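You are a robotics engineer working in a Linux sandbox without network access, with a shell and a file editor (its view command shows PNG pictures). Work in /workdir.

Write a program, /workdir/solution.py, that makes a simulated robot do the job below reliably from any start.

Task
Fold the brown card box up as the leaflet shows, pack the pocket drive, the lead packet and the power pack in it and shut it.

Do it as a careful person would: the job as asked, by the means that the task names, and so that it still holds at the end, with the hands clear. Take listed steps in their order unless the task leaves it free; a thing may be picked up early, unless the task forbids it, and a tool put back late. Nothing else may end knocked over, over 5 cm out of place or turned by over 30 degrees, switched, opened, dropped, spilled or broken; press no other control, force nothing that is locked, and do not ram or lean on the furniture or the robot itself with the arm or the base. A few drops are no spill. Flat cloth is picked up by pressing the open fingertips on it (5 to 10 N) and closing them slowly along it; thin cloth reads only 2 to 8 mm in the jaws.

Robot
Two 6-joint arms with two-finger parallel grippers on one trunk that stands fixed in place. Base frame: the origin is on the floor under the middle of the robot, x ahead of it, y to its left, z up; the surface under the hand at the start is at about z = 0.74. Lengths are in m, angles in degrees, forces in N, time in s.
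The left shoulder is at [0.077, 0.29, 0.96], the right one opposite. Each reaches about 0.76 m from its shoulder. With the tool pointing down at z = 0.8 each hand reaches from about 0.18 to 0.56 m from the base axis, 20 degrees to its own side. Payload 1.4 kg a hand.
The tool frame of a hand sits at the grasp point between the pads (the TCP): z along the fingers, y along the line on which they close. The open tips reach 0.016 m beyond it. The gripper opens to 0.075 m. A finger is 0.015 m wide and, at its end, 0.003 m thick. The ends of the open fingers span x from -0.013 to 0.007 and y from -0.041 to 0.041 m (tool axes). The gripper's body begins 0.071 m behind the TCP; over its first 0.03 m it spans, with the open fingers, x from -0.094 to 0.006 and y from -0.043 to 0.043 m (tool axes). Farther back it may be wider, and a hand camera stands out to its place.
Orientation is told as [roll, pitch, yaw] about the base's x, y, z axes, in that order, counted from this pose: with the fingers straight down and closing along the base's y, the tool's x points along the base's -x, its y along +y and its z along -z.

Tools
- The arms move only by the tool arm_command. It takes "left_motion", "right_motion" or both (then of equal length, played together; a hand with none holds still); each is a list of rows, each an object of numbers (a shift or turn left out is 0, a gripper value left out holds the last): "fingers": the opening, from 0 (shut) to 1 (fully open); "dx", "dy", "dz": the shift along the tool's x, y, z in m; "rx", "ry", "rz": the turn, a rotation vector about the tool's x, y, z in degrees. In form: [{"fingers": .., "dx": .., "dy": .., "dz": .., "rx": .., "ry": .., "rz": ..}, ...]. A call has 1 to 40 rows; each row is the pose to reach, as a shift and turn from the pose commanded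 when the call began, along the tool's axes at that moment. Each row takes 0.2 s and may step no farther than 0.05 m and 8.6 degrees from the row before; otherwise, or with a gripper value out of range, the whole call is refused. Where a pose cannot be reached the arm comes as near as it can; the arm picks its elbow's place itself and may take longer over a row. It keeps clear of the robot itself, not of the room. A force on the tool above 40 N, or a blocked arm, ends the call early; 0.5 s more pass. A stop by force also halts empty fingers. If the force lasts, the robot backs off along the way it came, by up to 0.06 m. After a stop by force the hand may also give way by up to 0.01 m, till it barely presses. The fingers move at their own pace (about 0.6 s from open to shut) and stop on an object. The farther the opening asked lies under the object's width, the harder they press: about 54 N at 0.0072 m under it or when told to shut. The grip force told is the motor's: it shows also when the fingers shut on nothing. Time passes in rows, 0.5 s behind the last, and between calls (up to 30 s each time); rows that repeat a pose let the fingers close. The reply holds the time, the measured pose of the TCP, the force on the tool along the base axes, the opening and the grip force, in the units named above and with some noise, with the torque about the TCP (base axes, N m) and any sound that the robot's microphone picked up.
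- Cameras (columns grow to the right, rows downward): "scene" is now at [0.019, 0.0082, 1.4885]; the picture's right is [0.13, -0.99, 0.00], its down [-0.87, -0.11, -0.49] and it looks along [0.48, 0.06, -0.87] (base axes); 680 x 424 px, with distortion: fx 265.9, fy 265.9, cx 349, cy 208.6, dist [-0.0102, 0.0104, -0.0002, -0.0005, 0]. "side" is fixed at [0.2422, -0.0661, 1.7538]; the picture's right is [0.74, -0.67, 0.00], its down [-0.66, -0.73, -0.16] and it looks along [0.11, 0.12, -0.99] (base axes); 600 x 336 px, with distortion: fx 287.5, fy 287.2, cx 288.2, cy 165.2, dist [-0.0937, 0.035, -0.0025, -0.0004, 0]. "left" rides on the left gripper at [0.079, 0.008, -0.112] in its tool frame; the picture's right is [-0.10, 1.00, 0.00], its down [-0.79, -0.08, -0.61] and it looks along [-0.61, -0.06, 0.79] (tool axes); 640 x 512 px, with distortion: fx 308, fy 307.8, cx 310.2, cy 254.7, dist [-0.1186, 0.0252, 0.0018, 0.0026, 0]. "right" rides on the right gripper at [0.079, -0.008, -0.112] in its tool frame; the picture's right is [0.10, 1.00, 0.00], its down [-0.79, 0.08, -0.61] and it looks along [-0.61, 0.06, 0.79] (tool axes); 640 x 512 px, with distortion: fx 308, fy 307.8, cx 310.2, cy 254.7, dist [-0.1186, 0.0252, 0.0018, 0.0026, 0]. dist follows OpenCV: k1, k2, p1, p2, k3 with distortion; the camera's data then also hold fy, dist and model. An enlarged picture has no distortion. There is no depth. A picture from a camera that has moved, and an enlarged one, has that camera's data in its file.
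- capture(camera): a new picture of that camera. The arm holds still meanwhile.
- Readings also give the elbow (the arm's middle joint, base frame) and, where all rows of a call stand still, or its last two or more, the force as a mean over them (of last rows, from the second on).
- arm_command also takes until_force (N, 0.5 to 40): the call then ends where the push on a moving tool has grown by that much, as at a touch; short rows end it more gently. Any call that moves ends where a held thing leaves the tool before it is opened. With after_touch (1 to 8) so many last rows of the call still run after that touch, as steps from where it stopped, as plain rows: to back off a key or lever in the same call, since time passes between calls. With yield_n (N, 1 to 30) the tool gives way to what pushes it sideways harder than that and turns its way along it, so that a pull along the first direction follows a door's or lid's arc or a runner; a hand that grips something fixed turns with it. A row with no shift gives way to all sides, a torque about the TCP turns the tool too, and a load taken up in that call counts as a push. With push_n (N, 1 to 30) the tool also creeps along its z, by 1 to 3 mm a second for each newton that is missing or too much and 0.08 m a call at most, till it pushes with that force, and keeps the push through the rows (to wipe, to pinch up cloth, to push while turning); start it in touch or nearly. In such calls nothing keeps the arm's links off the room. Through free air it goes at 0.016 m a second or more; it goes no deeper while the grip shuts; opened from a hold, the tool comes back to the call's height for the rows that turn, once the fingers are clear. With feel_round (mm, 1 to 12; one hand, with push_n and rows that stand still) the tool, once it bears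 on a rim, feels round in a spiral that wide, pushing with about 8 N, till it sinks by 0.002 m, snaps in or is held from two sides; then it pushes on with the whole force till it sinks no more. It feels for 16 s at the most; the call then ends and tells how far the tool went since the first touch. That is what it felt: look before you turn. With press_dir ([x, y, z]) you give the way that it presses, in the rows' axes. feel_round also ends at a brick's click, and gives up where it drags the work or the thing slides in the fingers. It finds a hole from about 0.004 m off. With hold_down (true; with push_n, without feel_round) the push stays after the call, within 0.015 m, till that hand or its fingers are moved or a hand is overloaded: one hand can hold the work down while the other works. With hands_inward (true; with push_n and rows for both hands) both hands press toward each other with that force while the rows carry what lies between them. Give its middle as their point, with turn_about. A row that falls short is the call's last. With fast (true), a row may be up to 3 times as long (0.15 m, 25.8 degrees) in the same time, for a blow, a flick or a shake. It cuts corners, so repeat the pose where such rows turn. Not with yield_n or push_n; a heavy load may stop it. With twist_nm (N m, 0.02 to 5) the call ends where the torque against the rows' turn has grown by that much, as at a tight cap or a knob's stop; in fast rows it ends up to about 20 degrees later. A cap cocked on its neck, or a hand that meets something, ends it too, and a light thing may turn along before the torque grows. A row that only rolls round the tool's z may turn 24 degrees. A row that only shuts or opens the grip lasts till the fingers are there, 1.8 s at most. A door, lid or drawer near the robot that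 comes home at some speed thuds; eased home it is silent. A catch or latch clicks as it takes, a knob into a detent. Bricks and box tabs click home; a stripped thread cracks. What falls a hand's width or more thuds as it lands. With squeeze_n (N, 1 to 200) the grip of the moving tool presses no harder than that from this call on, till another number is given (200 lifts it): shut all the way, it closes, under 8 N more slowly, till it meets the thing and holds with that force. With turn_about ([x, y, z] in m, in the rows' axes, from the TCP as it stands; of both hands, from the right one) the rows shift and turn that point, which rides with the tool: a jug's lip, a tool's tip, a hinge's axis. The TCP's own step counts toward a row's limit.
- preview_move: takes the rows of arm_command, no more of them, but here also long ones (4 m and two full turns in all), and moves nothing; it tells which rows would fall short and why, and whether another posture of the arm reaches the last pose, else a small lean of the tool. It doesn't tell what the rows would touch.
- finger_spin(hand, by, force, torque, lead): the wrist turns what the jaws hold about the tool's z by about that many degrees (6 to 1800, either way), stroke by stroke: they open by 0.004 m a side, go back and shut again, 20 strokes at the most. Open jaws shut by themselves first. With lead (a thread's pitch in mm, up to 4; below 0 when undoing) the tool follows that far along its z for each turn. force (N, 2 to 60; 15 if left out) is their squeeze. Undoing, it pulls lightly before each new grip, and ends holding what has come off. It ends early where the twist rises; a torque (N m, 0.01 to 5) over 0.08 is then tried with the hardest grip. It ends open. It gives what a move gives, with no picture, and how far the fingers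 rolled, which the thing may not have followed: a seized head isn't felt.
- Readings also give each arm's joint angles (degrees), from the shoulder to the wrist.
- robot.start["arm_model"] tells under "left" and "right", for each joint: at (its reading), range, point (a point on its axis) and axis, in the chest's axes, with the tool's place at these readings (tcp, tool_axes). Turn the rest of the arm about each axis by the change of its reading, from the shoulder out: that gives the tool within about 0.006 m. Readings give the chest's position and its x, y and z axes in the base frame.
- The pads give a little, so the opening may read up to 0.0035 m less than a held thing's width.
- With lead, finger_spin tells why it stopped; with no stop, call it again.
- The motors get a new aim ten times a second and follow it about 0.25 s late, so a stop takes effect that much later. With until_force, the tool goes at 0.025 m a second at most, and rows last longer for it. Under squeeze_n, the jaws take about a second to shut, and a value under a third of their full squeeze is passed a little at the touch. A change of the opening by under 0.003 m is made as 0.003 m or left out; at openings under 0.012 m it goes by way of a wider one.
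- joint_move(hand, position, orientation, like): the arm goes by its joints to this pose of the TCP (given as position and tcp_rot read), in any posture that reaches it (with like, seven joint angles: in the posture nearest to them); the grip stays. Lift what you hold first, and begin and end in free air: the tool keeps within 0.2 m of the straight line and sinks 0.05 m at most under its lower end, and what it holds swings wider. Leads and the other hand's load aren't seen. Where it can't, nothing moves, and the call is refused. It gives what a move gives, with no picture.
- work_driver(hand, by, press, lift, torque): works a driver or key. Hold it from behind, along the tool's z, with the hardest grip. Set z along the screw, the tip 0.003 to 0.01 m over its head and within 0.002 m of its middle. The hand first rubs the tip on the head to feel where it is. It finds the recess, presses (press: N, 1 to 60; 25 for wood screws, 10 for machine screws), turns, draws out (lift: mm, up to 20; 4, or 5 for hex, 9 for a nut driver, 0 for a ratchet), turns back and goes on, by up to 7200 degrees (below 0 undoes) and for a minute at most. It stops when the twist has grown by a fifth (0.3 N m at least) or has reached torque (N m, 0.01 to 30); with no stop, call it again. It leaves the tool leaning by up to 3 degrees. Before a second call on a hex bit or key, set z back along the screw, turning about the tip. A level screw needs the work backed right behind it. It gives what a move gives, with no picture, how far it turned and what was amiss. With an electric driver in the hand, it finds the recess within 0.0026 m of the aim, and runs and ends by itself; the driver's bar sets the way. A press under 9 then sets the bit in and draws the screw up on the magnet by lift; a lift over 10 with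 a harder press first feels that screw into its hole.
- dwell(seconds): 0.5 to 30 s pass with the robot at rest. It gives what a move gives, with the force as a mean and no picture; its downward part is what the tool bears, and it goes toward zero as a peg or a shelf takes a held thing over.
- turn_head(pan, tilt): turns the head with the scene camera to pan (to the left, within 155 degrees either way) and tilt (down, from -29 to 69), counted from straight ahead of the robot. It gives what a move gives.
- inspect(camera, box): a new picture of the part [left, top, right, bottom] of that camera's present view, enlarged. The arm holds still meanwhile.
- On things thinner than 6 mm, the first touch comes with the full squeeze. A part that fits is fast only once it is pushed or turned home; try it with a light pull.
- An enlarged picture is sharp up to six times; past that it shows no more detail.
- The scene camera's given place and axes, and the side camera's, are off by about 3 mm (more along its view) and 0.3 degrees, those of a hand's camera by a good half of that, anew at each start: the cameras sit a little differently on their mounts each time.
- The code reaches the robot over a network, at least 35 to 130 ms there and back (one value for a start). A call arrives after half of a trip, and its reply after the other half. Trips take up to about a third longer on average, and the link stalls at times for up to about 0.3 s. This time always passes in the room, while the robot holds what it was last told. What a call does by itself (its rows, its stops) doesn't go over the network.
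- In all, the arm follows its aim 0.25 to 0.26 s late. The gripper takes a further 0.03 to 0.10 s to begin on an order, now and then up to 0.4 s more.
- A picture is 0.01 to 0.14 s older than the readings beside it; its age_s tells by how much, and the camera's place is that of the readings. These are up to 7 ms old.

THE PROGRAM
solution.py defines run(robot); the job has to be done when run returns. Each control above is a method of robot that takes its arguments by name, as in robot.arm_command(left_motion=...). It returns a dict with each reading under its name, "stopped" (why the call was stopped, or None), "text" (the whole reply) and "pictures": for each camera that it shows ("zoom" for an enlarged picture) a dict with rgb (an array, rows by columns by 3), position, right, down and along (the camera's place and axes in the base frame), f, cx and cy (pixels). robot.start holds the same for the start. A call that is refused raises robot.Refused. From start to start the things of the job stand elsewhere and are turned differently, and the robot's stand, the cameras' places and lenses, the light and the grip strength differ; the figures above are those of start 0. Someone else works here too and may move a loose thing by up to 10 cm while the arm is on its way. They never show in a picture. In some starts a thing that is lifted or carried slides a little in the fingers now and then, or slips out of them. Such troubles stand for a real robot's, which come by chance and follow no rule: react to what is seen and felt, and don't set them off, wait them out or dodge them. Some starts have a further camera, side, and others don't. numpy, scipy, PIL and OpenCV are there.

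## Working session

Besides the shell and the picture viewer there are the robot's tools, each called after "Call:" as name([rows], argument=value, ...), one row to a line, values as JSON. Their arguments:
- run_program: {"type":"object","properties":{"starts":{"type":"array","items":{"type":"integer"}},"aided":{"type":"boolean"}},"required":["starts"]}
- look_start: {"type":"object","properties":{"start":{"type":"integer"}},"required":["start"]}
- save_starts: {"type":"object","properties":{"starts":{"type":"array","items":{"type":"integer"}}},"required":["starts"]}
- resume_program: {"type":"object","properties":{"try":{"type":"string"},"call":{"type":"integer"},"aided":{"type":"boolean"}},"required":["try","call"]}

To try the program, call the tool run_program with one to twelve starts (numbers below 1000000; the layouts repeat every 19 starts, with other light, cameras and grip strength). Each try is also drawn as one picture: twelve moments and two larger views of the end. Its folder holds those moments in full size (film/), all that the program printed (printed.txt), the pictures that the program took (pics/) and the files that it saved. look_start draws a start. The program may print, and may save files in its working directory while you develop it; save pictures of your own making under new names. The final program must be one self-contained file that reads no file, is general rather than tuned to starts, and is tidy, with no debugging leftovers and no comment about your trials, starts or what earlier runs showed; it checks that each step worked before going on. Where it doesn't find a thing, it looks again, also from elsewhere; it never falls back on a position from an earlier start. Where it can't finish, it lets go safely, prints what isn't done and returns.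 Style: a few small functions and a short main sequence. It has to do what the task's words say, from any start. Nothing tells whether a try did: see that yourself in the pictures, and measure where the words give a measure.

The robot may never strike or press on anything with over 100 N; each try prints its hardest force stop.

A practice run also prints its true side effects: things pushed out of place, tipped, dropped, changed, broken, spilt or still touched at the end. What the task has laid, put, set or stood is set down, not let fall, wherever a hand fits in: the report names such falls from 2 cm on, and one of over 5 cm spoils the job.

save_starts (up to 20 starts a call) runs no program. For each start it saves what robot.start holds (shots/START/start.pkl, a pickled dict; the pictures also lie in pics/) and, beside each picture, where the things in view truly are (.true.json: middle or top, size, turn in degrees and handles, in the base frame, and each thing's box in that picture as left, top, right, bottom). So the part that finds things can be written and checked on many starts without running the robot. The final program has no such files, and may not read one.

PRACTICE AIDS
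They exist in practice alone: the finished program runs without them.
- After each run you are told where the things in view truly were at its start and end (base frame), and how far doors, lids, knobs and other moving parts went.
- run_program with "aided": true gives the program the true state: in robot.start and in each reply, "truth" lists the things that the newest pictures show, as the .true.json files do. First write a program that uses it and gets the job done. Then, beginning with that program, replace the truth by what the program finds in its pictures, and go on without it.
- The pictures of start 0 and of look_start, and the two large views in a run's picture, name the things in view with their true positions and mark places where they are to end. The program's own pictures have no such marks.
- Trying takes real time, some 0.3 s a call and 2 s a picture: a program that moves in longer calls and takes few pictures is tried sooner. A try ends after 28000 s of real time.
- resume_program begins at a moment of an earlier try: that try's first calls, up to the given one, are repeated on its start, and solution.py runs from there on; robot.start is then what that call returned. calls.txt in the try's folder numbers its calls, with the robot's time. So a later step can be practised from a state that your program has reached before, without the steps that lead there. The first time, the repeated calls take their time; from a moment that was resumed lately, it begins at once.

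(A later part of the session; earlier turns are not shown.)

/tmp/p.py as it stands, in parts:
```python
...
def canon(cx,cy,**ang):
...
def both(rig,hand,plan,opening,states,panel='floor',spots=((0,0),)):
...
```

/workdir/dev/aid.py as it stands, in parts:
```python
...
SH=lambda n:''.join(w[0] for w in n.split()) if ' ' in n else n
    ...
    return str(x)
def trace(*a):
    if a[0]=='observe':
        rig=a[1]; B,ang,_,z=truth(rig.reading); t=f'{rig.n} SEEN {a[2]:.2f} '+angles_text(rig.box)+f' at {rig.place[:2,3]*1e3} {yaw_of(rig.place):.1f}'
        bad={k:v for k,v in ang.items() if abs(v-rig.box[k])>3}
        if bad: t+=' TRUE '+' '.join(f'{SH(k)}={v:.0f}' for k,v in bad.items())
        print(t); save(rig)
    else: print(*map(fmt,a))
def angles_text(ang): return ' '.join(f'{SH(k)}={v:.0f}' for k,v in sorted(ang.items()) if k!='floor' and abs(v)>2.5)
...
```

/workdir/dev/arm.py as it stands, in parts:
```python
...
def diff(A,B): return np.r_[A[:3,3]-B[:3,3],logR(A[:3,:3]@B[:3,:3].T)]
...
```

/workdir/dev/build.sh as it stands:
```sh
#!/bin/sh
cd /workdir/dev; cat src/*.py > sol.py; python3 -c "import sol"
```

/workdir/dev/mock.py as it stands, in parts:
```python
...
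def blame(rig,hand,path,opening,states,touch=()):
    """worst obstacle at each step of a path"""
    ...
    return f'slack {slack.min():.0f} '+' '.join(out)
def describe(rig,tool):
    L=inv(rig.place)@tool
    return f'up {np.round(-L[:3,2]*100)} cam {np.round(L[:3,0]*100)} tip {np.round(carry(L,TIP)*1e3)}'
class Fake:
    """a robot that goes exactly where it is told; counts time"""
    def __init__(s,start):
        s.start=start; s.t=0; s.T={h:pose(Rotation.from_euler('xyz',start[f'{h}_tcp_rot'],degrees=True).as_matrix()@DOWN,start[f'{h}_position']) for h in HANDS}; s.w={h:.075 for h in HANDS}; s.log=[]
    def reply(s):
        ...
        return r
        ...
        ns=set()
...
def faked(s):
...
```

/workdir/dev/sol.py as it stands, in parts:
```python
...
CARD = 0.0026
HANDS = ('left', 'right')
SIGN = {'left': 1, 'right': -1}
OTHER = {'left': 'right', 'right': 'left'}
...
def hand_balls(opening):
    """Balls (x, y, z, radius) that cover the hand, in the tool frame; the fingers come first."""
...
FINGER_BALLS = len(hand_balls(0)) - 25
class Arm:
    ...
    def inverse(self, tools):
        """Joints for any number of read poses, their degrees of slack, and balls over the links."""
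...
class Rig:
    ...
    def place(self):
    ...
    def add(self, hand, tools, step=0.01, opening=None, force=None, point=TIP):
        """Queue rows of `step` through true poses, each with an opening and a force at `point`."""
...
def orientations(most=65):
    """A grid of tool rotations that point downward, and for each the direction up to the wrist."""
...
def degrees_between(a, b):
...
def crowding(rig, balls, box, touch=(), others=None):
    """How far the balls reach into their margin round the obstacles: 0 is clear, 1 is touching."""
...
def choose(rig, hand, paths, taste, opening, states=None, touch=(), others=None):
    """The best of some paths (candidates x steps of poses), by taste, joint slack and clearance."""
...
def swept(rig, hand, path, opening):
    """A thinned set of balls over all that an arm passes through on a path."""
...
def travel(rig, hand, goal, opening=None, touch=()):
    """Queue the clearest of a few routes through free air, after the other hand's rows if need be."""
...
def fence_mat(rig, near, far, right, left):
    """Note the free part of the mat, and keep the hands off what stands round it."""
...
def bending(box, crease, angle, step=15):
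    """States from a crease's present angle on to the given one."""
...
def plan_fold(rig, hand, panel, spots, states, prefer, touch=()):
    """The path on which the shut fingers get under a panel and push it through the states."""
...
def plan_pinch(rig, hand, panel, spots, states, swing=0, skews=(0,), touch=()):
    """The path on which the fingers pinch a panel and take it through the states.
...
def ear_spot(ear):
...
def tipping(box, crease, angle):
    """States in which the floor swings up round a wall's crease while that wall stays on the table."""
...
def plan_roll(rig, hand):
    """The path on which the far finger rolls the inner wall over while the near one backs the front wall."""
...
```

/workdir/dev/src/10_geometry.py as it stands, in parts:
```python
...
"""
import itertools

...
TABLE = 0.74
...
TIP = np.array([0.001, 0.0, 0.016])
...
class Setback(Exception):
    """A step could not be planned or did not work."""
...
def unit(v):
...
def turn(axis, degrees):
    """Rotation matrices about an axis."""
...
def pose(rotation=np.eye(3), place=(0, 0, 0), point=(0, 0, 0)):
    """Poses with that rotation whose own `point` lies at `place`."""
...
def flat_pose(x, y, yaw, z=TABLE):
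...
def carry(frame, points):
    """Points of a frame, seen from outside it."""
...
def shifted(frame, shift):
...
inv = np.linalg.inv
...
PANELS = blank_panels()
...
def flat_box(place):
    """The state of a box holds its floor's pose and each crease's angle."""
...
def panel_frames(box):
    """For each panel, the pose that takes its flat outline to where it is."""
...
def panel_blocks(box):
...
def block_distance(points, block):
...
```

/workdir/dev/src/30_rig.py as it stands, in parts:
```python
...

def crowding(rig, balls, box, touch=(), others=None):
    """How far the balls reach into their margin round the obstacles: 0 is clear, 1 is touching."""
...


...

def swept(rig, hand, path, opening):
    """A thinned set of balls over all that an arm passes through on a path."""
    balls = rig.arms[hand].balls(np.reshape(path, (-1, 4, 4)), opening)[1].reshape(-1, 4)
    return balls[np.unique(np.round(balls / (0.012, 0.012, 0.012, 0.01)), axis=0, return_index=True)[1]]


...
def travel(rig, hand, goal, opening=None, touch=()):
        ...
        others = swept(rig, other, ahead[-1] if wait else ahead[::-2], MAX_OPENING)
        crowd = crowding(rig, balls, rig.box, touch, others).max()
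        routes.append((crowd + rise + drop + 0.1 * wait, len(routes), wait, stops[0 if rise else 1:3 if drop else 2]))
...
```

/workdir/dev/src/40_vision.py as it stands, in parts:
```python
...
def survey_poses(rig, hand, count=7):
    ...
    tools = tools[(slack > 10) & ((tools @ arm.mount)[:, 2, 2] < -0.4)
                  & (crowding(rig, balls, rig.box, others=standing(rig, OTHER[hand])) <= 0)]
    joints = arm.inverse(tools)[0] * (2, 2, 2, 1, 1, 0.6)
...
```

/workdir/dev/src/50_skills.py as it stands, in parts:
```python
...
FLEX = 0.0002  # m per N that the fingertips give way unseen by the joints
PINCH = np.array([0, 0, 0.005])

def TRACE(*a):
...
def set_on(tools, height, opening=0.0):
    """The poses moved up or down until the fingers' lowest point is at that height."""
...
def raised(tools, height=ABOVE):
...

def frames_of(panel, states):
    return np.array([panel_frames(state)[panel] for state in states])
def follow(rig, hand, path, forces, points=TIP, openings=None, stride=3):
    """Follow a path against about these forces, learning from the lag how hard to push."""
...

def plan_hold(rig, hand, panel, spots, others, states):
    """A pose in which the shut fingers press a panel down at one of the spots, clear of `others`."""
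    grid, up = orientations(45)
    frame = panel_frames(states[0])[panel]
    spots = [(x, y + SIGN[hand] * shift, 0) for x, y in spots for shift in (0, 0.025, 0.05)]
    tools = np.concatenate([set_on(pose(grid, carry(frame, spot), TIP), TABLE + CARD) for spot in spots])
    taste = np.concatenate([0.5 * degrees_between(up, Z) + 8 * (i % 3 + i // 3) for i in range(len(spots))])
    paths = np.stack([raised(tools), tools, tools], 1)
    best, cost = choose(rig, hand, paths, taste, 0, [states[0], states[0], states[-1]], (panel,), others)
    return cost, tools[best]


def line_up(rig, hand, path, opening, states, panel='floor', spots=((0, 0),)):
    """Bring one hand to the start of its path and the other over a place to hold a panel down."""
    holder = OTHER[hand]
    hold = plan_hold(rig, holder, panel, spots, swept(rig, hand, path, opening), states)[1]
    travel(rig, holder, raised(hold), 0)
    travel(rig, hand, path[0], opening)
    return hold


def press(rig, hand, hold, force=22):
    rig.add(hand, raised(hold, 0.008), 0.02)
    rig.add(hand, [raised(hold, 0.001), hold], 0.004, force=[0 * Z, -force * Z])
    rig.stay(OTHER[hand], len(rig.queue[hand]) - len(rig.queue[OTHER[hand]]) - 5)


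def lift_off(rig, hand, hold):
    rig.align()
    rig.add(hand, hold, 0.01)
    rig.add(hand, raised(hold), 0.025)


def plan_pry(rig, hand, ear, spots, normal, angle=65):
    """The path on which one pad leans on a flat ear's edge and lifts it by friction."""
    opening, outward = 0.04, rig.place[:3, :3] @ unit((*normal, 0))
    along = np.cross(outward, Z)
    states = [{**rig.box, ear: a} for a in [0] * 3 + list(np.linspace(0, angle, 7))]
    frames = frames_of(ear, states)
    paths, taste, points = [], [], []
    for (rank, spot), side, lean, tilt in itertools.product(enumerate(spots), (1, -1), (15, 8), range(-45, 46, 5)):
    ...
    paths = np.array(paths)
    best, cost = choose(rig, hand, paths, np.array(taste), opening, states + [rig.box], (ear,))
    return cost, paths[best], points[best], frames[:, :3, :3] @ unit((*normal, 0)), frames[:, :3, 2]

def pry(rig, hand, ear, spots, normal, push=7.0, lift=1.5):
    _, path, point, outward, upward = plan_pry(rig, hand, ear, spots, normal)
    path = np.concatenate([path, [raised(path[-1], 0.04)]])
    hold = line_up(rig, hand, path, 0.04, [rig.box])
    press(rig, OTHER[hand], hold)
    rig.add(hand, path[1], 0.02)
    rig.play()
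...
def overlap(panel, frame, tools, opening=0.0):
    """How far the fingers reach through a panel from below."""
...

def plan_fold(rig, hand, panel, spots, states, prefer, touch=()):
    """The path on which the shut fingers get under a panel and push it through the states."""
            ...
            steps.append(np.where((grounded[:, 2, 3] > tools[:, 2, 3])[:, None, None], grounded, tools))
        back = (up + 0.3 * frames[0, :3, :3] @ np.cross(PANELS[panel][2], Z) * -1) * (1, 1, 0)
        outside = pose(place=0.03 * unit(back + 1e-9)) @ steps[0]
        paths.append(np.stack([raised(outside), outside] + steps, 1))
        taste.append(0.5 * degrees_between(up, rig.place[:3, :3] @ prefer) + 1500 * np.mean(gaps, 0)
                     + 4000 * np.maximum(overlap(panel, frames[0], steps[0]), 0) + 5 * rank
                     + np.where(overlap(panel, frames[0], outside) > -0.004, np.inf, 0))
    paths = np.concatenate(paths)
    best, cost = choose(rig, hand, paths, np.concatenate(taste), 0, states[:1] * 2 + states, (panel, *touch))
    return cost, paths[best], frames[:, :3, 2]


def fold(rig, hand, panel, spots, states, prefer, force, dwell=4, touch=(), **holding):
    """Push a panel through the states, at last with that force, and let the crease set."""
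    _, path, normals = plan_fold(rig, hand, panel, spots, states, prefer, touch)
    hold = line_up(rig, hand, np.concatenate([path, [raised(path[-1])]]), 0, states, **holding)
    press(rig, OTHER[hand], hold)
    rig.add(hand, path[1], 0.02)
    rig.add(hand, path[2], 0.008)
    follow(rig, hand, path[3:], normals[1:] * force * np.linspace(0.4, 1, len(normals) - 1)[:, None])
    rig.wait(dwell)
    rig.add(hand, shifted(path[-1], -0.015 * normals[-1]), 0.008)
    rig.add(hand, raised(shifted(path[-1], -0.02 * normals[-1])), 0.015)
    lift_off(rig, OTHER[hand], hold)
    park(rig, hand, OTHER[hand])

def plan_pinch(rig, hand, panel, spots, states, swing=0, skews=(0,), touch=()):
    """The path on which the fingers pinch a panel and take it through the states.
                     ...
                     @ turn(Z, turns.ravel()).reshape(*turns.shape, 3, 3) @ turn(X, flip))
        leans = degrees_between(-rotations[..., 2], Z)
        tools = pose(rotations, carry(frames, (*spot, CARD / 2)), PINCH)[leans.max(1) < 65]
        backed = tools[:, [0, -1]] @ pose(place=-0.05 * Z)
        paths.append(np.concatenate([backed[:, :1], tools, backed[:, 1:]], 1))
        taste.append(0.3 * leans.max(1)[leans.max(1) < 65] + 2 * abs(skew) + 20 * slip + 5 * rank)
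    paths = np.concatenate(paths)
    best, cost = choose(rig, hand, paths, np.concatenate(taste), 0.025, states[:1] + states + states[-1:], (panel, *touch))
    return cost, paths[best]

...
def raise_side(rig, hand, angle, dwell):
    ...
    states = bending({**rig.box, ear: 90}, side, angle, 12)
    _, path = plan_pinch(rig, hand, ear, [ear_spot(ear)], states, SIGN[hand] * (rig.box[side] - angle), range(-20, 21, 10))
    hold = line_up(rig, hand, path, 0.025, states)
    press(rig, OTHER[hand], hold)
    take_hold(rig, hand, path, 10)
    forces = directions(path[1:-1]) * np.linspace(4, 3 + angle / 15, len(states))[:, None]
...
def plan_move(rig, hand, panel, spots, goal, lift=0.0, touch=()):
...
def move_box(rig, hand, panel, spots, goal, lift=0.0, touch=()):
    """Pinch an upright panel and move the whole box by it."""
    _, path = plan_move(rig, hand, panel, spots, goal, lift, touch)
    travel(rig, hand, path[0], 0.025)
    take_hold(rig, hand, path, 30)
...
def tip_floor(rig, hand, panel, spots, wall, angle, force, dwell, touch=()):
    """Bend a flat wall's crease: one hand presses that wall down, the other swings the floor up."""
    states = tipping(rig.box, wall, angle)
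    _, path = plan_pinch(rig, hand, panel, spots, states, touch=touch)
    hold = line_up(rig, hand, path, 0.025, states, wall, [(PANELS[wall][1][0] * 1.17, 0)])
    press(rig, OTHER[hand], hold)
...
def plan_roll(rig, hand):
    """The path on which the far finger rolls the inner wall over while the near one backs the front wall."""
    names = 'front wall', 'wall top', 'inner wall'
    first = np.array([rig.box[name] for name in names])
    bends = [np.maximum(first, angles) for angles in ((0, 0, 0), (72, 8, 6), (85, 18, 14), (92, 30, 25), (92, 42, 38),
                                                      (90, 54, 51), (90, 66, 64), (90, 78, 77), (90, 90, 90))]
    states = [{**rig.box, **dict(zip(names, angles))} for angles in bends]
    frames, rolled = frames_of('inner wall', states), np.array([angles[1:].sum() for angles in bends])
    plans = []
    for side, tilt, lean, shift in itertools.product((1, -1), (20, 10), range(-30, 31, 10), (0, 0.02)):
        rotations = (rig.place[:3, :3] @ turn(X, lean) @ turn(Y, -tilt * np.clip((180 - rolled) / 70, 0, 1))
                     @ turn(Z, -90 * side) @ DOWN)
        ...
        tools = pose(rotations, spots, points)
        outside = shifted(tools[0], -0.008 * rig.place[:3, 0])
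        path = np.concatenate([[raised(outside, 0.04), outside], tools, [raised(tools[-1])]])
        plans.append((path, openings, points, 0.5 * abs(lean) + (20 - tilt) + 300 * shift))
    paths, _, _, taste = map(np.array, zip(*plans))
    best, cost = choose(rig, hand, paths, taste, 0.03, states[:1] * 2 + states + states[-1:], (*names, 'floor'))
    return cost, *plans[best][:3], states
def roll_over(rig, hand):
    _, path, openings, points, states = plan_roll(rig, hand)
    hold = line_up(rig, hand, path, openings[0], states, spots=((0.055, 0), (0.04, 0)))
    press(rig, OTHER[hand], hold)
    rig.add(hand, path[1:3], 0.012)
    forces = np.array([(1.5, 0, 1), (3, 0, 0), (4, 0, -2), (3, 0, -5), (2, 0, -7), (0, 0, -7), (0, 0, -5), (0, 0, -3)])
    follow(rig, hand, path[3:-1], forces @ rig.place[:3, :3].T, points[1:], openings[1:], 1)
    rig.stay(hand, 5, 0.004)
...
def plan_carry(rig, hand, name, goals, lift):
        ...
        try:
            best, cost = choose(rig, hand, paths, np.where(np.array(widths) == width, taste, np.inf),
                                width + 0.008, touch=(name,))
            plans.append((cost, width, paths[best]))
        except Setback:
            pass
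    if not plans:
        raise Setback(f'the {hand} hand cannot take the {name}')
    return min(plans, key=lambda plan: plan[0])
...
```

```bash
cd /workdir/dev && cat > /tmp/q.py <<'E'
exec(open('/tmp/p.py').read())
EARS={f'{h} {e} ear':90 for h in HANDS for e in('front','back')}
U={**EARS,'left side':52,'right side':52}
real=sol.choose
def spy(rig,hand,paths,taste,opening,states=None,touch=(),others=None):
    try:
        b,c=real(rig,hand,paths,taste,opening,states,touch,others); print('  ok',hand,round(c),describe(rig,paths[b][2]),'->',describe(rig,paths[b][-2]),blame(rig,hand,paths[b],opening,states,touch)); return b,c
    except Setback:
        slack=rig.arms[hand].inverse(paths)[1].min(1); idx=[i for i in np.argsort(taste) if slack[i]>4 and np.isfinite(taste[i])][:400]
        if not idx: print('  no IK',slack.max()); raise
        balls=rig.arms[hand].balls(paths[idx],opening)[1]
        cr=np.max([crowding(rig,balls[:,k],states[k] if states else rig.box,touch,others) for k in range(paths.shape[1])],0); b=idx[cr.argmin()]
        print('  NO',hand,round(cr.min(),2),describe(rig,paths[b][2]),'->',describe(rig,paths[b][-2]),blame(rig,hand,paths[b],opening,states or [rig.box],touch)); raise
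sol.choose=spy
for cx,cy in((.34,0),(.37,0)):
    h='left'; s=1;B=f'{h} back ear'
    r=canon(cx,cy,**U); st=tipping(r.box,'front wall',45); print(both(r,h,lambda:plan_pinch(r,h,B,[ear_spot(B)],st),.025,st,'front wall',[(-.0866,0)]))
    r=canon(cx,cy,**U,**{'front wall':20}); st=bending(r.box,'front wall',100,20); print(both(r,h,lambda:plan_fold(r,h,'front wall',[(-0.11,0.088*s)],st,unit((-0.3,0.6*s,1)),('wall top','inner wall')),0,st))
    r=canon(cx,cy,**U,**{'front wall':55}); print(both(r,h,lambda:plan_roll(r,h),.03,[r.box],'floor',((0.055,0),(0.04,0))))
E
python3 /tmp/q.py; sed -n '/^def spy/,/^sol.choose/p' /tmp/q.py | sed '1i real=sol.choose' > /tmp/spy.py
```

```text
  ok left 14 up [-16.  -3.  99.] cam [ -1. 100.   3.] tip [64. 88. 54.] -> up [-71.  -3.  71.] cam [ -2. 100.   2.] tip [  7.  88. 125.] slack 27 . . . . . . . .
  NO right 1.65 up [-17. -34.  92.] cam [-77.  63.   9.] tip [-87.   0.   3.] -> up [-17. -34.  92.] cam [-77.  63.   9.] tip [-87.   0.   3.] slack 30 . 1.7:rfe#4 1.4:floor#-10
  14/  -
  NO left 1.04 up [28. 85. 45.] cam [ -0. -47.  88.] tip [-115.   88.   59.] -> up [28. 85. 45.] cam [ -0. -47.  88.] tip [-90.  88.  59.] slack 26 . 0.7:table#0 0.7:table#0 0.7:table#0 0.7:table#0 0.7:table#0 0.7:table#0 1.0:lfe#-59
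    -   
  NO left 3.02 up [-17.  -0.  98.] cam [ -0. 100.  -0.] tip [-136.   -0.   56.] -> up [ -0.  -0. 100.] cam [ -0. 100.   0.] tip [-70.  -0.  16.] slack 33 1.4:plate#-33 3.0:plate#-15 2.3:plate#-9 . . . . . . . . .
    -   
  ok left 14 up [-16.  -3.  99.] cam [ -1. 100.   3.] tip [64. 88. 54.] -> up [-71.  -3.  71.] cam [ -2. 100.   2.] tip [  7.  88. 125.] slack 21 . . . . . . . .
  NO right 1.65 up [-17. -34.  92.] cam [-77.  63.   9.] tip [-87.   0.   3.] -> up [-17. -34.  92.] cam [-77.  63.   9.] tip [-87.   0.   3.] slack 34 . 1.7:rfe#4 1.4:floor#-10
  14/  -
  NO left 1.04 up [28. 85. 45.] cam [ -0. -47.  88.] tip [-115.   88.   59.] -> up [28. 85. 45.] cam [ -0. -47.  88.] tip [-90.  88.  59.] slack 26 . 0.7:table#0 0.7:table#0 0.7:table#0 0.7:table#0 0.7:table#0 0.7:table#0 1.0:lfe#-59
    -   
  NO left 0.91 up [-17.  17.  97.] cam [ -0.  98. -17.] tip [-136.   -0.   56.] -> up [-0. 17. 98.] cam [ -0.  98. -17.] tip [-70.  -0.  16.] slack 36 . 0.9:plate#12 0.5:plate#12 . . . . . . . . .
    -   
```

```bash
cd /workdir/dev && python3 - <<'E'
s=open('src/50_skills.py').read()
s=s.replace('def plan_pinch(rig, hand, panel, spots, states, swing=0, skews=(0,), touch=()):','def plan_pinch(rig, hand, panel, spots, states, swing=0, skews=(0,), touch=(), prefer=Z):')
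s=s.replace('''        leans = degrees_between(-rotations[..., 2], Z)
        tools = pose(rotations, carry(frames, (*spot, CARD / 2)), PINCH)[leans.max(1) < 65]
''','''        tools = pose(rotations, carry(frames, (*spot, CARD / 2)), PINCH)[rotations[..., 2, 2].max(1) < -0.4]
''')
s=s.replace('''        taste.append(0.3 * leans.max(1)[leans.max(1) < 65] + 2 * abs(skew) + 20 * slip + 5 * rank)''','''        taste.append(0.5 * degrees_between(-tools[..., :3, 2], prefer).max(1) + abs(skew) + 20 * slip + 5 * rank)''')
s=s.replace('''    _, path = plan_pinch(rig, hand, panel, spots, states, touch=touch)
    hold = line_up''','''    _, path = plan_pinch(rig, hand, panel, spots, states, touch=touch, prefer=(-0.3, 0.9 * SIGN[hand], 1))
    hold = line_up''')
s=s.replace('''def frames_of(''','''def through(box, creases, *stages):
    """States from the present one through stages, each with an angle for every crease named."""
    now = [box[crease] for crease in creases]
    return [box] + [{**box, **dict(zip(creases, np.maximum(now, stage)))} for stage in stages]


def frames_of(''')
s=s.replace('''    names = 'front wall', 'wall top', 'inner wall'
    first = np.array([rig.box[name] for name in names])
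    bends = [np.maximum(first, angles) for angles in ((0, 0, 0), (72, 8, 6), (85, 18, 14), (92, 30, 25), (92, 42, 38),
                                                      (90, 54, 51), (90, 66, 64), (90, 78, 77), (90, 90, 90))]
    states = [{**rig.box, **dict(zip(names, angles))} for angles in bends]
    frames, rolled = frames_of('inner wall', states), np.array([angles[1:].sum() for angles in bends])
''','''    states = through(rig.box, FRONT, (72, 8, 6), (85, 18, 14), (92, 30, 25), (92, 42, 38), (90, 54, 51), (90, 66, 64),
                     (90, 78, 77), (90, 90, 90))
    frames = frames_of('inner wall', states)
    rolled = np.array([state['wall top'] + state['inner wall'] for state in states])
''').replace("(*names, 'floor')","(*FRONT, 'floor')").replace("PINCH = np.array","FRONT = 'front wall', 'wall top', 'inner wall'\nPINCH = np.array")
s=s.replace("turn(Y, -tilt * np.clip((180 - rolled) / 70, 0, 1))","turn(Y, -tilt * np.interp(rolled, (30, 80, 110, 180), (0, 1, 1, 0)))")
open('src/50_skills.py','w').write(s)
E
./build.sh; cat > /tmp/q.py <<'E'
exec(open('/tmp/p.py').read()); exec(open('/tmp/spy.py').read())
EARS={f'{h} {e} ear':90 for h in HANDS for e in('front','back')}
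U={**EARS,'left side':52,'right side':52}
for cx,cy in((.34,0),(.37,0)):
    h='left'; s=1;B=f'{h} back ear'
    r=canon(cx,cy,**U); st=tipping(r.box,'front wall',55); print(both(r,h,lambda:plan_pinch(r,h,B,[ear_spot(B)],st,prefer=(-.3,.9*s,1)),.025,st,'front wall',[(-.0866,0)]))
    r=canon(cx,cy,**U,**{'front wall':27}); st=through(r.box,FRONT,(45,4,3),(62,10,8),(78,18,14),(90,26,22),(98,36,32)); print(both(r,h,lambda:plan_fold(r,h,'inner wall',[(-0.152,0.082*s),(-0.152,0.0*s),(-0.135,0.084*s)],st,unit((-0.3,0.6*s,1)),FRONT),0,st))
    r=canon(cx,cy,**U,**{'front wall':55,'wall top':16,'inner wall':14}); print(both(r,h,lambda:plan_roll(r,h),.03,[r.box],'floor',((0.055,0),(0.04,0))))
E
python3 /tmp/q.py
```

```text
  ok left 24 up [-16.  14.  98.] cam [  2.  99. -14.] tip [64. 86. 54.] -> up [-81.  14.  57.] cam [11. 99. -8.] tip [-16.  86. 137.] slack 28 . . . . . . . . .
  NO right 1.71 up [-34. -34.  88.] cam [-52.  84.  12.] tip [-87.   0.   4.] -> up [-34. -34.  88.] cam [-52.  84.  12.] tip [-87.   0.   4.] slack 7 . 1.7:rfe#-9 1.5:plate#24
  24/  -
  ok left 111 up [16. 64. 75.] cam [-72. -45.  53.] tip [-142.   84.   13.] -> up [16. 64. 75.] cam [-72. -45.  53.] tip [-69.  84.  65.] slack 22 0.5:plate#15 0.7:table#3 0.7:table#3 0.3:ls#-17 . . 0.4:lfe#-64 .
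  ok right 0 up [ -0.  -0. 100.] cam [-100.    0.    0.] tip [0. 0. 2.] -> up [ -0.  -0. 100.] cam [-100.    0.    0.] tip [0. 0. 2.] slack 27 . . .
 111/  0
  NO left 0.91 up [-0. 17. 98.] cam [ -0.  98. -17.] tip [-123.   -0.   70.] -> up [-0. 17. 98.] cam [ -0.  98. -17.] tip [-70.  -0.  16.] slack 39 . 0.9:plate#-11 0.2:plate#-11 . . . . . . . . .
    -   
  ok left 24 up [-16.  14.  98.] cam [  2.  99. -14.] tip [64. 86. 54.] -> up [-81.  14.  57.] cam [11. 99. -8.] tip [-16.  86. 137.] slack 27 . . . . . . . . .
  NO right 1.49 up [-34. -17.  92.] cam [-50.  87.  -2.] tip [-87.   0.   3.] -> up [-34. -17.  92.] cam [-50.  87.  -2.] tip [-87.   0.   3.] slack 8 . 1.5:rfe#-9 0.7:plate#24
  24/  -
  ok left 89 up [33. 49. 81.] cam [ -8. -84.  54.] tip [-162.   82.    8.] -> up [33. 49. 81.] cam [ -8. -84.  54.] tip [-54.  82.  74.] slack 17 . 0.6:table#-9 0.6:table#-9 . . . . .
  ok right 0 up [ -0.  -0. 100.] cam [-100.    0.    0.] tip [0. 0. 2.] -> up [ -0.  -0. 100.] cam [-100.    0.    0.] tip [0. 0. 2.] slack 22 . . .
  89/  0
  ok left 0 up [ -0.  -0. 100.] cam [ -0. 100.   0.] tip [-123.   -0.   70.] -> up [ -0.  -0. 100.] cam [ -0. 100.   0.] tip [-70.  -0.  16.] slack 30 . . . . . . . . . . . .
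  ok right 85 up [ 31. -63.  71.] cam [-92. -37.   8.] tip [55.  0.  4.] -> up [ 31. -63.  71.] cam [-92. -37.   8.] tip [55.  0.  4.] slack 11 . 0.5:rbe#-1 0.5:rbe#-1
   0/ 85
```

```bash
cd /workdir/dev && python3 - <<'E'
s=open('src/50_skills.py').read()
s=s.replace("0.5 * degrees_between(-tools[..., :3, 2], prefer).max(1)","0.5 * degrees_between(-tools[..., :3, 2], prefer).mean(1)")
s=s.replace("""        outside = shifted(tools[0], -0.008 * rig.place[:3, 0])
        path = np.concatenate([[raised(outside, 0.04), outside], tools, [raised(tools[-1])]])""","""        path = np.concatenate([[raised(tools[0], 0.04)], tools, [raised(tools[-1])]])""")
s=s.replace("states[:1] * 2 + states + states[-1:], (*FRONT","states[:1] + states + states[-1:], (*FRONT")
s=s.replace("rig.add(hand, path[1:3], 0.012)\n    forces = np.array([(1.5","rig.add(hand, path[1], 0.012)\n    forces = np.array([(1.5").replace("follow(rig, hand, path[3:-1], forces @","follow(rig, hand, path[2:-1], forces @")
open('src/50_skills.py','w').write(s)
E
./build.sh; cat > /tmp/q.py <<'E'
exec(open('/tmp/p.py').read())
EARS={f'{h} {e} ear':90 for h in HANDS for e in('front','back')}
U={**EARS,'left side':52,'right side':52}
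real=sol.choose
def pairs(r,h,planner,opening,states,panel,spots,n=8):
    """holder cost for several distinct worker plans"""
    got={}
    def spy(rig,hand,paths,taste,*a,**k):
        taste=np.array(taste,float); got['L']=[]
        for i in range(n):
            try: b,c=real(rig,hand,paths,taste,*a,**k)
            except Setback: break
            got['L'].append((c,paths[b])); R=paths[:,2,:3,:3]; taste[np.einsum('nij,ij->n',R,R[b])>1+2*np.cos(np.radians(15))]=np.inf
        return 0,0
    sol.choose=spy; planner(); sol.choose=real
    for c,p in got['L']:
        try: hc,t=plan_hold(r,OTHER[h],panel,spots,swept(r,h,p,opening),states); print(f'  {c:.0f} {describe(r,p[1])} HOLD {hc:.0f} {describe(r,t)}')
        except Setback: print(f'  {c:.0f} {describe(r,p[1])} HOLD -')
for cx,cy in((.34,0),):
    h='left'; s=1;B=f'{h} back ear'
    print('tip');r=canon(cx,cy,**U); st=tipping(r.box,'front wall',45); pairs(r,h,lambda:plan_pinch(r,h,B,[ear_spot(B)],st,skews=(0,20,-20),prefer=(-.3,.9*s,1)),.025,st,'front wall',[(-.0866,0)])
    print('roll');r=canon(cx,cy,**U,**{'front wall':55,'wall top':16,'inner wall':14}); pairs(r,h,lambda:plan_roll(r,h),.03,[r.box],'floor',((0.055,0),(0.04,0)))
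E
python3 /tmp/q.py; sed -n '/^real=/,/HOLD -/p' /tmp/q.py > /tmp/pairs.py
```

```text
tip
  13 up [ 0. 31. 95.] cam [ -0.  95. -31.] tip [71. 84. 32.] HOLD -
  23 up [  0.  -3. 100.] cam [ -0. 100.   3.] tip [71. 88. 31.] HOLD -
  32 up [ 6. 48. 88.] cam [-34.  84. -43.] tip [70. 82. 32.] HOLD 46 up [-31. -63.  71.] cam [ -5. -74. -67.] tip [-87.   0.   5.]
  37 up [17. 16. 97.] cam [-30.  95. -11.] tip [68. 86. 32.] HOLD -
  39 up [-17.  16.  97.] cam [ 30.  95. -11.] tip [73. 86. 32.] HOLD -
  45 up [ 0. 62. 79.] cam [ -0.  79. -62.] tip [71. 81. 33.] HOLD 38 up [ -0. -50.  87.] cam [ 17. -85. -49.] tip [-87. -25.   4.]
  48 up [-26. -17.  95.] cam [22. 95. 23.] tip [74. 90. 32.] HOLD -
  62 up [  0. -37.  93.] cam [-0. 93. 37.] tip [71. 92. 33.] HOLD -
roll
  3 up [ -0.  -0. 100.] cam [ -0. 100.   0.] tip [-123.   -0.   70.] HOLD 52 up [ 31. -63.  71.] cam [-92. -37.   8.] tip [55.  0.  4.]
  13 up [-0. 34. 94.] cam [ -0.  94. -34.] tip [-123.   -0.   70.] HOLD 16 up [ 17. -50.  85.] cam [-53. -77. -35.] tip [55.  0.  4.]
```

```bash
cd /workdir/dev && python3 - <<'E'
s=open('src/50_skills.py').read()
def rep(a,b,n=1):
    global s
    assert s.count(a)>=1,a
    s=s.replace(a,b)
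i=s.index('def plan_hold'); j=s.index('def press(')
s=s[:i]+'''def plan_hold(rig, hand, panel, spots, others, states):
    """A pose in which the shut fingers press a panel down at one of the spots, clear of `others`."""
    grid, up = orientations(45)
    frame = panel_frames({**states[0], **dict.fromkeys(('back wall', 'lid'), 0)})[panel]
    tools = np.concatenate([set_on(pose(grid, carry(frame, (*spot, 0)), TIP), TABLE + CARD) for spot in spots])
    taste = np.concatenate([0.5 * degrees_between(up, Z) + 8 * rank for rank in range(len(spots))])
    paths = np.stack([raised(tools), tools, tools], 1)
    best, cost = choose(rig, hand, paths, taste, 0, [states[0], states[0], states[-1]], (panel,), others)
    return tools[best], cost


def holding(hand, panel='floor', x=0.0):
    """The panel and the spots on it where the other hand may hold the box down for this one."""
    return panel, [(x, -SIGN[hand] * y) for y in (0, 0.025, 0.05)]


def choose_with_hold(rig, hand, paths, taste, opening, states, touch, held):
    """The best path for one hand together with a pose in which the other holds the box down."""
    best, hold, least = None, None, np.inf
    for _ in range(8):
        try:
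            index, cost = choose(rig, hand, paths, taste, opening, states, touch)
        except Setback:
            break
        if not held:
            return index, None
        if cost + 10 > least:
            break
        taste = np.where((paths[:, 1, :3, :3] * paths[index, 1, :3, :3]).sum((1, 2)) > 2.93, np.inf, taste)
        with contextlib.suppress(Setback):
            tool, extra = plan_hold(rig, OTHER[hand], *held, swept(rig, hand, paths[index], opening), states)
            if cost + extra < least:
                best, hold, least = index, tool, cost + extra
    if best is None:
        raise Setback(f'the hands have no clear way to the {touch[0]}')
    TRACE('plan', rig, hand, touch[0], least, paths[best], hold)
    return best, hold


def line_up(rig, hand, start, opening, hold):
    """Bring one hand to the start of its path while the other presses the box down."""
    travel(rig, OTHER[hand], raised(hold), 0)
    travel(rig, hand, start, opening)
    press(rig, OTHER[hand], hold)


'''+s[j:]
rep('''    best, cost = choose(rig, hand, paths, np.array(taste), opening, states + [rig.box], (ear,))
    return cost, paths[best], points[best],''','''    paths = np.concatenate([paths, raised(paths[:, -1:], 0.04)], 1)
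    best, hold = choose_with_hold(rig, hand, paths, np.array(taste), opening, states + [rig.box] * 2, (ear,), holding(hand))
    return paths[best], hold, points[best],''')
rep('''    _, path, point, outward, upward = plan_pry(rig, hand, ear, spots, normal)
    path = np.concatenate([path, [raised(path[-1], 0.04)]])
    hold = line_up(rig, hand, path, 0.04, [rig.box])
    press(rig, OTHER[hand], hold)
''','''    path, hold, point, outward, upward = plan_pry(rig, hand, ear, spots, normal)
    line_up(rig, hand, path[0], 0.04, hold)
''')
rep("def plan_fold(rig, hand, panel, spots, states, prefer, touch=()):","def plan_fold(rig, hand, panel, spots, states, prefer, held, touch):")
rep("np.cross(PANELS[panel][2], Z) * -1)","np.cross(Z, PANELS[panel][2]))")
rep('''        paths.append(np.stack([raised(outside), outside] + steps, 1))
''','''        away = shifted(steps[-1], -0.018 * frames[-1, :3, 2])
        paths.append(np.stack([raised(outside), outside, *steps, away, raised(away)], 1))
''')
rep('''    best, cost = choose(rig, hand, paths, np.concatenate(taste), 0, states[:1] * 2 + states, (panel, *touch))
    return cost, paths[best], frames[:, :3, 2]''','''    states = states[:1] * 2 + states + states[-1:] * 2
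    best, hold = choose_with_hold(rig, hand, paths, np.concatenate(taste), 0, states, (panel, *touch), held)
    return paths[best], hold, frames[:, :3, 2]''')
rep('''def fold(rig, hand, panel, spots, states, prefer, force, dwell=4, touch=(), **holding):''','''def fold(rig, hand, panel, spots, states, prefer, force, dwell=4, held=None, touch=()):''')
rep('''    _, path, normals = plan_fold(rig, hand, panel, spots, states, prefer, touch)
    hold = line_up(rig, hand, np.concatenate([path, [raised(path[-1])]]), 0, states, **holding)
    press(rig, OTHER[hand], hold)
''','''    path, hold, normals = plan_fold(rig, hand, panel, spots, states, prefer, held or holding(hand), touch)
    line_up(rig, hand, path[0], 0, hold)
''')
rep("follow(rig, hand, path[3:], normals[1:]","follow(rig, hand, path[3:-2], normals[1:]")
rep('''    rig.add(hand, shifted(path[-1], -0.015 * normals[-1]), 0.008)
    rig.add(hand, raised(shifted(path[-1], -0.02 * normals[-1])), 0.015)
''','''    rig.add(hand, path[-2], 0.008)
    rig.add(hand, path[-1], 0.02)
''')
rep("def plan_pinch(rig, hand, panel, spots, states, swing=0, skews=(0,), touch=(), prefer=Z):","def plan_pinch(rig, hand, panel, spots, states, held=None, swing=0, skews=(0,), touch=()):")
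rep("degrees_between(-tools[..., :3, 2], prefer)","degrees_between(-tools[..., :3, 2], Z)")
rep('''    best, cost = choose(rig, hand, paths, np.concatenate(taste), 0.025, states[:1] + states + states[-1:], (panel, *touch))
    return cost, paths[best]''','''    states = states[:1] + states + states[-1:]
    best, hold = choose_with_hold(rig, hand, paths, np.concatenate(taste), 0.025, states, (panel, *touch), held)
    return paths[best], hold''')
rep('''    _, path = plan_pinch(rig, hand, ear, [ear_spot(ear)], states, SIGN[hand] * (rig.box[side] - angle), range(-20, 21, 10))
    hold = line_up(rig, hand, path, 0.025, states)
    press(rig, OTHER[hand], hold)
''','''    swing = SIGN[hand] * (rig.box[side] - angle)
    path, hold = plan_pinch(rig, hand, ear, [ear_spot(ear)], states, holding(hand), swing, range(-20, 21, 10))
    line_up(rig, hand, path[0], 0.025, hold)
''')
rep("    _, path = plan_move(rig, hand, panel, spots, goal, lift, touch)\n","    path, _ = plan_move(rig, hand, panel, spots, goal, lift, touch)\n")
rep('''    _, path = plan_pinch(rig, hand, panel, spots, states, touch=touch, prefer=(-0.3, 0.9 * SIGN[hand], 1))
    hold = line_up(rig, hand, path, 0.025, states, wall, [(PANELS[wall][1][0] * 1.17, 0)])
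    press(rig, OTHER[hand], hold)
''','''    path, hold = plan_pinch(rig, hand, panel, spots, states, holding(hand, wall, PANELS[wall][1][0] * 1.17), touch=touch)
    line_up(rig, hand, path[0], 0.025, hold)
''')
rep('''    best, cost = choose(rig, hand, paths, taste, 0.03, states[:1] + states + states[-1:], (*FRONT, 'floor'))
    return cost, *plans[best][:3], states''','''    best, hold = choose_with_hold(rig, hand, paths, taste, 0.03, states[:1] + states + states[-1:], (*FRONT, 'floor'),
                                  holding(hand, x=0.05))
    return *plans[best][:3], hold''')
rep('''    _, path, openings, points, states = plan_roll(rig, hand)
    hold = line_up(rig, hand, path, openings[0], states, spots=((0.055, 0), (0.04, 0)))
    press(rig, OTHER[hand], hold)
''','''    path, openings, points, hold = plan_roll(rig, hand)
    line_up(rig, hand, path[0], openings[0], hold)
''')
open('src/50_skills.py','w').write(s)
s=open('src/10_geometry.py').read(); rep('import itertools','import contextlib\nimport itertools'); open('src/10_geometry.py','w').write(s)
s=open('aid.py').read(); rep("    else: print(*map(fmt,a))","    elif a[0]=='plan': print(f'  plan {a[2][0]} {SH(a[3])} {a[4]:.0f}',describe(a[1],a[5][2]),'|',describe(a[1],a[6]))\n    elif a[0]=='push':\n        if VERBOSE: print('   push',*map(fmt,a[1:]))\n    else: print(*map(fmt,a))")
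rep("def trace(","VERBOSE=False\ndef describe(rig,tool):\n    L=inv(rig.place)@tool; f=lambda v:','.join(str(int(round(x))) for x in v)\n    return f'up {f(-L[:2,2]*100)} cam {f(L[:2,0]*100)} tip {f(carry(L,TIP)*1e3)}'\ndef trace(")
open('aid.py','w').write(s)
s=open('mock.py').read(); i=s.index('def describe'); j=s.index('class Fake'); s=s[:i]+s[j:]
s+='''def canon(cx,cy,yaw=0,**ang):
    rig=faked(0); rig.box={**flat_box(flat_pose(cx,cy,yaw)),**ang}; fence_mat(rig,cx-0.17,max(cx+0.3,0.64),cy-0.255,cy+0.255)
    for n,(u,v) in {'pocket drive':(-0.02,-0.25),'lead packet':(0.12,-0.25),'power pack':(0.05,0.25)}.items():
        rig.things[n]=flat_pose(cx+u,cy+v,0,TABLE+rig.things[n][1][2]),rig.things[n][1]
    rig.robot.t=0; sol.TRACE=trace
    return rig
def go(f,rig,*a,**k):
    t=rig.robot.t; t0=time.time()
    try: f(rig,*a,**k); print(f'      sim {rig.robot.t-t:.0f}s cpu {time.time()-t0:.1f}')
    except Setback as e: print('  SETBACK',e)
EARS={f'{h} {e} ear':90 for h in HANDS for e in('front','back')}
'''
open('mock.py','w').write(s)
E
cat >> src/60_main.py <<'E'


def tip_front(rig, hand):
    ear = f'{hand} back ear'
    tip_floor(rig, hand, ear, [ear_spot(ear)], 'front wall', 48, 2.5, 3)


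def raise_front(rig, hand):
    s = SIGN[hand]
    states = through(rig.box, FRONT, (45, 4, 3), (62, 10, 8), (78, 18, 14), (90, 26, 22), (98, 36, 32))
    fold(rig, hand, 'inner wall', [(-0.152, 0.082 * s), (-0.152, 0), (-0.135, 0.084 * s)], states,
         unit((-0.3, 0.6 * s, 1)), 4, touch=FRONT)
E
./build.sh; cat > /tmp/q.py <<'E'
import sys; sys.path.insert(0,'/workdir/dev')
from mock import *
U={**EARS,'left side':52,'right side':52}
for cx,cy in((.34,0),(.37,0.05),(.43,-.1)):
    h='left'; print(cx,cy)
    go(tip_front,canon(cx,cy,**U),h)
    go(raise_front,canon(cx,cy,**U,**{'front wall':23}),h)
    go(roll_over,canon(cx,cy,**U,**{'front wall':55,'wall top':16,'inner wall':14}),h)
E
python3 /tmp/q.py
```

```text
0.34 0
  plan l lbe 160 up -13,62 cam 10,79 tip 63,81,57 | up 0,-50 cam 17,-85 tip -87,-25,4
      sim 25s cpu 12.9
  plan l iw 131 up 16,64 cam -72,-45 tip -142,84,13 | up 0,0 cam -100,0 tip 0,0,2
      sim 20s cpu 5.0
  plan l fw 29 up 0,34 cam 0,94 tip -90,0,77 | up 17,-50 cam -53,-77 tip 50,0,4
rolled 0.00 0
      sim 22s cpu 3.8
0.37 0.05
  plan l lbe 89 up -16,31 cam -5,-95 tip 63,83,56 | up -17,-50 cam 21,-86 tip -87,-25,4
      sim 29s cpu 13.3
  plan l iw 107 up 33,49 cam 25,-87 tip -142,84,4 | up 0,-17 cam -100,0 tip 0,0,2
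      sim 23s cpu 4.3
  plan l fw 26 up 0,34 cam 0,94 tip -90,0,77 | up 17,-50 cam -53,-77 tip 50,0,4
rolled 0.00 0
      sim 23s cpu 2.8
0.43 -0.1
  plan l lbe 46 up -11,74 cam 12,67 tip 63,79,58 | up -34,-17 cam -94,3 tip -87,0,3
      sim 25s cpu 2.9
  plan l iw 62 up 16,64 cam 11,74 tip -192,82,3 | up 17,-17 cam -98,-2 tip 0,0,3
      sim 24s cpu 8.9
  plan l fw 44 up 0,34 cam 0,94 tip -90,0,77 | up 16,-64 cam -54,-69 tip 50,0,5
rolled 0.00 0
      sim 23s cpu 2.3
```

```bash
cd /workdir/dev && python3 - <<'E'
s=open('src/30_rig.py').read()
i=s.index('def crowding'); j=s.index('def swept')
s=s[:i]+'''MARGIN = np.r_[np.clip(0.002 - (hand_balls(0)[:, 2] - TIP[2]) * 0.16, 0, 0.02), [0.025] * 6]


def obstacles(rig, box):
    return {**rig.fixtures, **rig.things, **(panel_blocks(box) if box else {})}


def crowding(balls, blocks, touch=(), others=None):
    """How far the balls reach into their margin round the obstacles: 0 is clear, 1 is touching."""
    centres, radii = balls[..., :3], balls[..., 3]
    worst = np.zeros(radii.shape)
    for name, block in blocks.items():
        depth = 1 - (block_distance(centres, block) - radii) / MARGIN
        if name in touch:
            depth[..., :FINGER_BALLS] = 0
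        elif name == 'table' or name in PANELS and abs(block[0][2, 3] - TABLE) < CARD:
            depth[..., :FINGER_BALLS] -= 0.003 / MARGIN[:FINGER_BALLS]
        worst = np.maximum(worst, depth)
    if others is not None:
        near = worst.max(-1) < 1
        squares = (centres[near] ** 2).sum(-1)[..., None] + (others[:, :3] ** 2).sum(-1) - 2 * centres[near] @ others[:, :3].T
        gaps = (np.sqrt(np.abs(squares, dtype=np.float32)) - others[:, 3].astype(np.float32)).min(-1) - radii[near]
        worst[near] = np.maximum(worst[near], 1 - gaps / 0.03)
    return worst.max(-1)


def ranked(rig, hand, paths, taste, opening, states=None, touch=(), others=None):
    """Yield the numbers and costs of clear paths (candidates x steps of poses), the cheapest first."""
    arm, steps = rig.arms[hand], paths.shape[1]
    numbers = np.flatnonzero(np.isfinite(taste))
    joints, slack, _ = arm.inverse(paths[numbers])
    fit = (slack.min(1) > 4) & (np.abs(np.diff(joints, axis=1)).max((1, 2), initial=0) < 1.5)
    cost = (np.asarray(taste)[numbers] + 3 * np.maximum(14 - slack.min(1), 0)
            + 2 * np.maximum(np.degrees(joints[..., 2]).max(1) - 150, 0))
    order = np.argsort(np.where(fit, cost, np.inf))[:fit.sum()]
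    numbers, cost = numbers[order], np.r_[cost[order], [np.inf] * 41]
    scenes, waiting = [obstacles(rig, state) for state in states or [rig.box] * steps], []
    for first in range(0, len(numbers), 40):
        batch = np.arange(first, min(first + 40, len(numbers)))
        crowd = np.zeros(len(batch))
        for k in sorted(range(steps), key=lambda k: k % 3 != 1):
            if len(batch):
                crowd = np.maximum(crowd, crowding(arm.balls(paths[numbers[batch], k], opening)[1], scenes[k], touch, others))
                batch, crowd = batch[crowd < 0.85], crowd[crowd < 0.85]
        waiting = sorted(waiting + list(zip(cost[batch] + 100 * crowd ** 2, numbers[batch])))
        while waiting and waiting[0][0] <= cost[first + 40]:
            yield waiting.pop(0)[::-1]


'''+s[j:]
s=s.replace("crowding(rig, balls, rig.box, touch, others).max()","crowding(balls, obstacles(rig, rig.box), touch, others).max()")
s=s.replace("np.round(balls / (0.012, 0.012, 0.012, 0.01))","np.round(balls / (0.016, 0.016, 0.016, 0.01))")
open('src/30_rig.py','w').write(s)
s=open('src/40_vision.py').read()
s=s.replace("crowding(rig, balls, rig.box, others","crowding(balls, obstacles(rig, rig.box), others"); open('src/40_vision.py','w').write(s)
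s=open('src/50_skills.py').read()
def rep(a,b):
    global s
    assert s.count(a)>=1,a
    s=s.replace(a,b)
rep('''    best, cost = choose(rig, hand, paths, taste, 0, [states[0], states[0], states[-1]], (panel,), others)
    return tools[best], cost''','''    best, cost = next(ranked(rig, hand, paths, taste, 0, [states[0], states[0], states[-1]], (panel,), others), (0, np.inf))
    return tools[best], cost''')
i=s.index("    best, hold, least = None, None, np.inf"); j=s.index("    if best is None:\n        raise Setback(f'the hands")
s=s[:i]+'''    best, hold, least, tried = None, None, np.inf, []
    for index, cost in ranked(rig, hand, paths, taste, opening, states, touch):
        if not held:
            return index, None
        if cost + 10 > least or len(tried) > 7:
            break
        if all((paths[index, 1, :3, :3] * rotation).sum() < 2.9 for rotation in tried):
            tried.append(paths[index, 1, :3, :3])
            tool, extra = plan_hold(rig, OTHER[hand], *held, swept(rig, hand, paths[index], opening), states)
            if cost + extra < least:
                best, hold, least = index, tool, cost + extra
'''+s[j:]
rep("+ np.where(overlap(panel, frames[0], outside) > -0.004, np.inf, 0))","+ np.where((overlap(panel, frames[0], outside) > -0.004) | (np.max(gaps, 0) > 0.018), np.inf, 0))")
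rep('''        try:
            best, cost = choose(rig, hand, paths, np.where(np.array(widths) == width, taste, np.inf),
                                width + 0.008, touch=(name,))
            plans.append((cost, width, paths[best]))
        except Setback:
            pass
''','''        choices = ranked(rig, hand, paths, np.where(np.array(widths) == width, taste, np.inf), width + 0.008, touch=(name,))
        plans += [(cost, width, paths[best]) for best, cost in itertools.islice(choices, 1)]
''')
rep("    grid, up = orientations(45)\n    frame = panel_frames({","    grid, up = orientations(45)\n    frame = panel_frames({")
open('src/50_skills.py','w').write(s)
s=open('src/10_geometry.py').read(); rep('import contextlib\n',''); open('src/10_geometry.py','w').write(s)
E
./build.sh; python3 /tmp/q.py
```

```text
0.34 0
  plan l lbe 160 up -13,62 cam 10,79 tip 63,81,57 | up 0,-50 cam 17,-85 tip -87,-25,4
      sim 25s cpu 2.2
  plan l iw 208 up 30,75 cam -35,-49 tip -139,84,42 | up 0,0 cam -100,0 tip 0,0,2
      sim 21s cpu 0.6
  plan l fw 29 up 0,34 cam 0,94 tip -90,0,77 | up 17,-50 cam -53,-77 tip 50,0,4
rolled 0.00 0
      sim 22s cpu 0.8
0.37 0.05
  plan l lbe 89 up -16,31 cam -5,-95 tip 63,83,56 | up -17,-50 cam 21,-86 tip -87,-25,4
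      sim 29s cpu 2.7
  plan l iw 147 up 15,76 cam -10,-62 tip -154,82,37 | up 0,0 cam -94,34 tip 0,0,2
      sim 23s cpu 0.6
  plan l fw 26 up 0,34 cam 0,94 tip -90,0,77 | up 17,-50 cam -53,-77 tip 50,0,4
rolled 0.00 0
      sim 23s cpu 0.7
0.43 -0.1
  plan l lbe 46 up -11,74 cam 12,67 tip 63,79,58 | up -34,-17 cam -94,3 tip -87,0,3
      sim 25s cpu 0.9
  plan l iw 141 up 0,77 cam -50,-56 tip -154,82,31 | up 0,0 cam -100,0 tip 0,0,2
      sim 21s cpu 0.5
  plan l fw 44 up 0,34 cam 0,94 tip -90,0,77 | up 16,-64 cam -54,-69 tip 50,0,5
rolled 0.00 0
      sim 23s cpu 0.7
```

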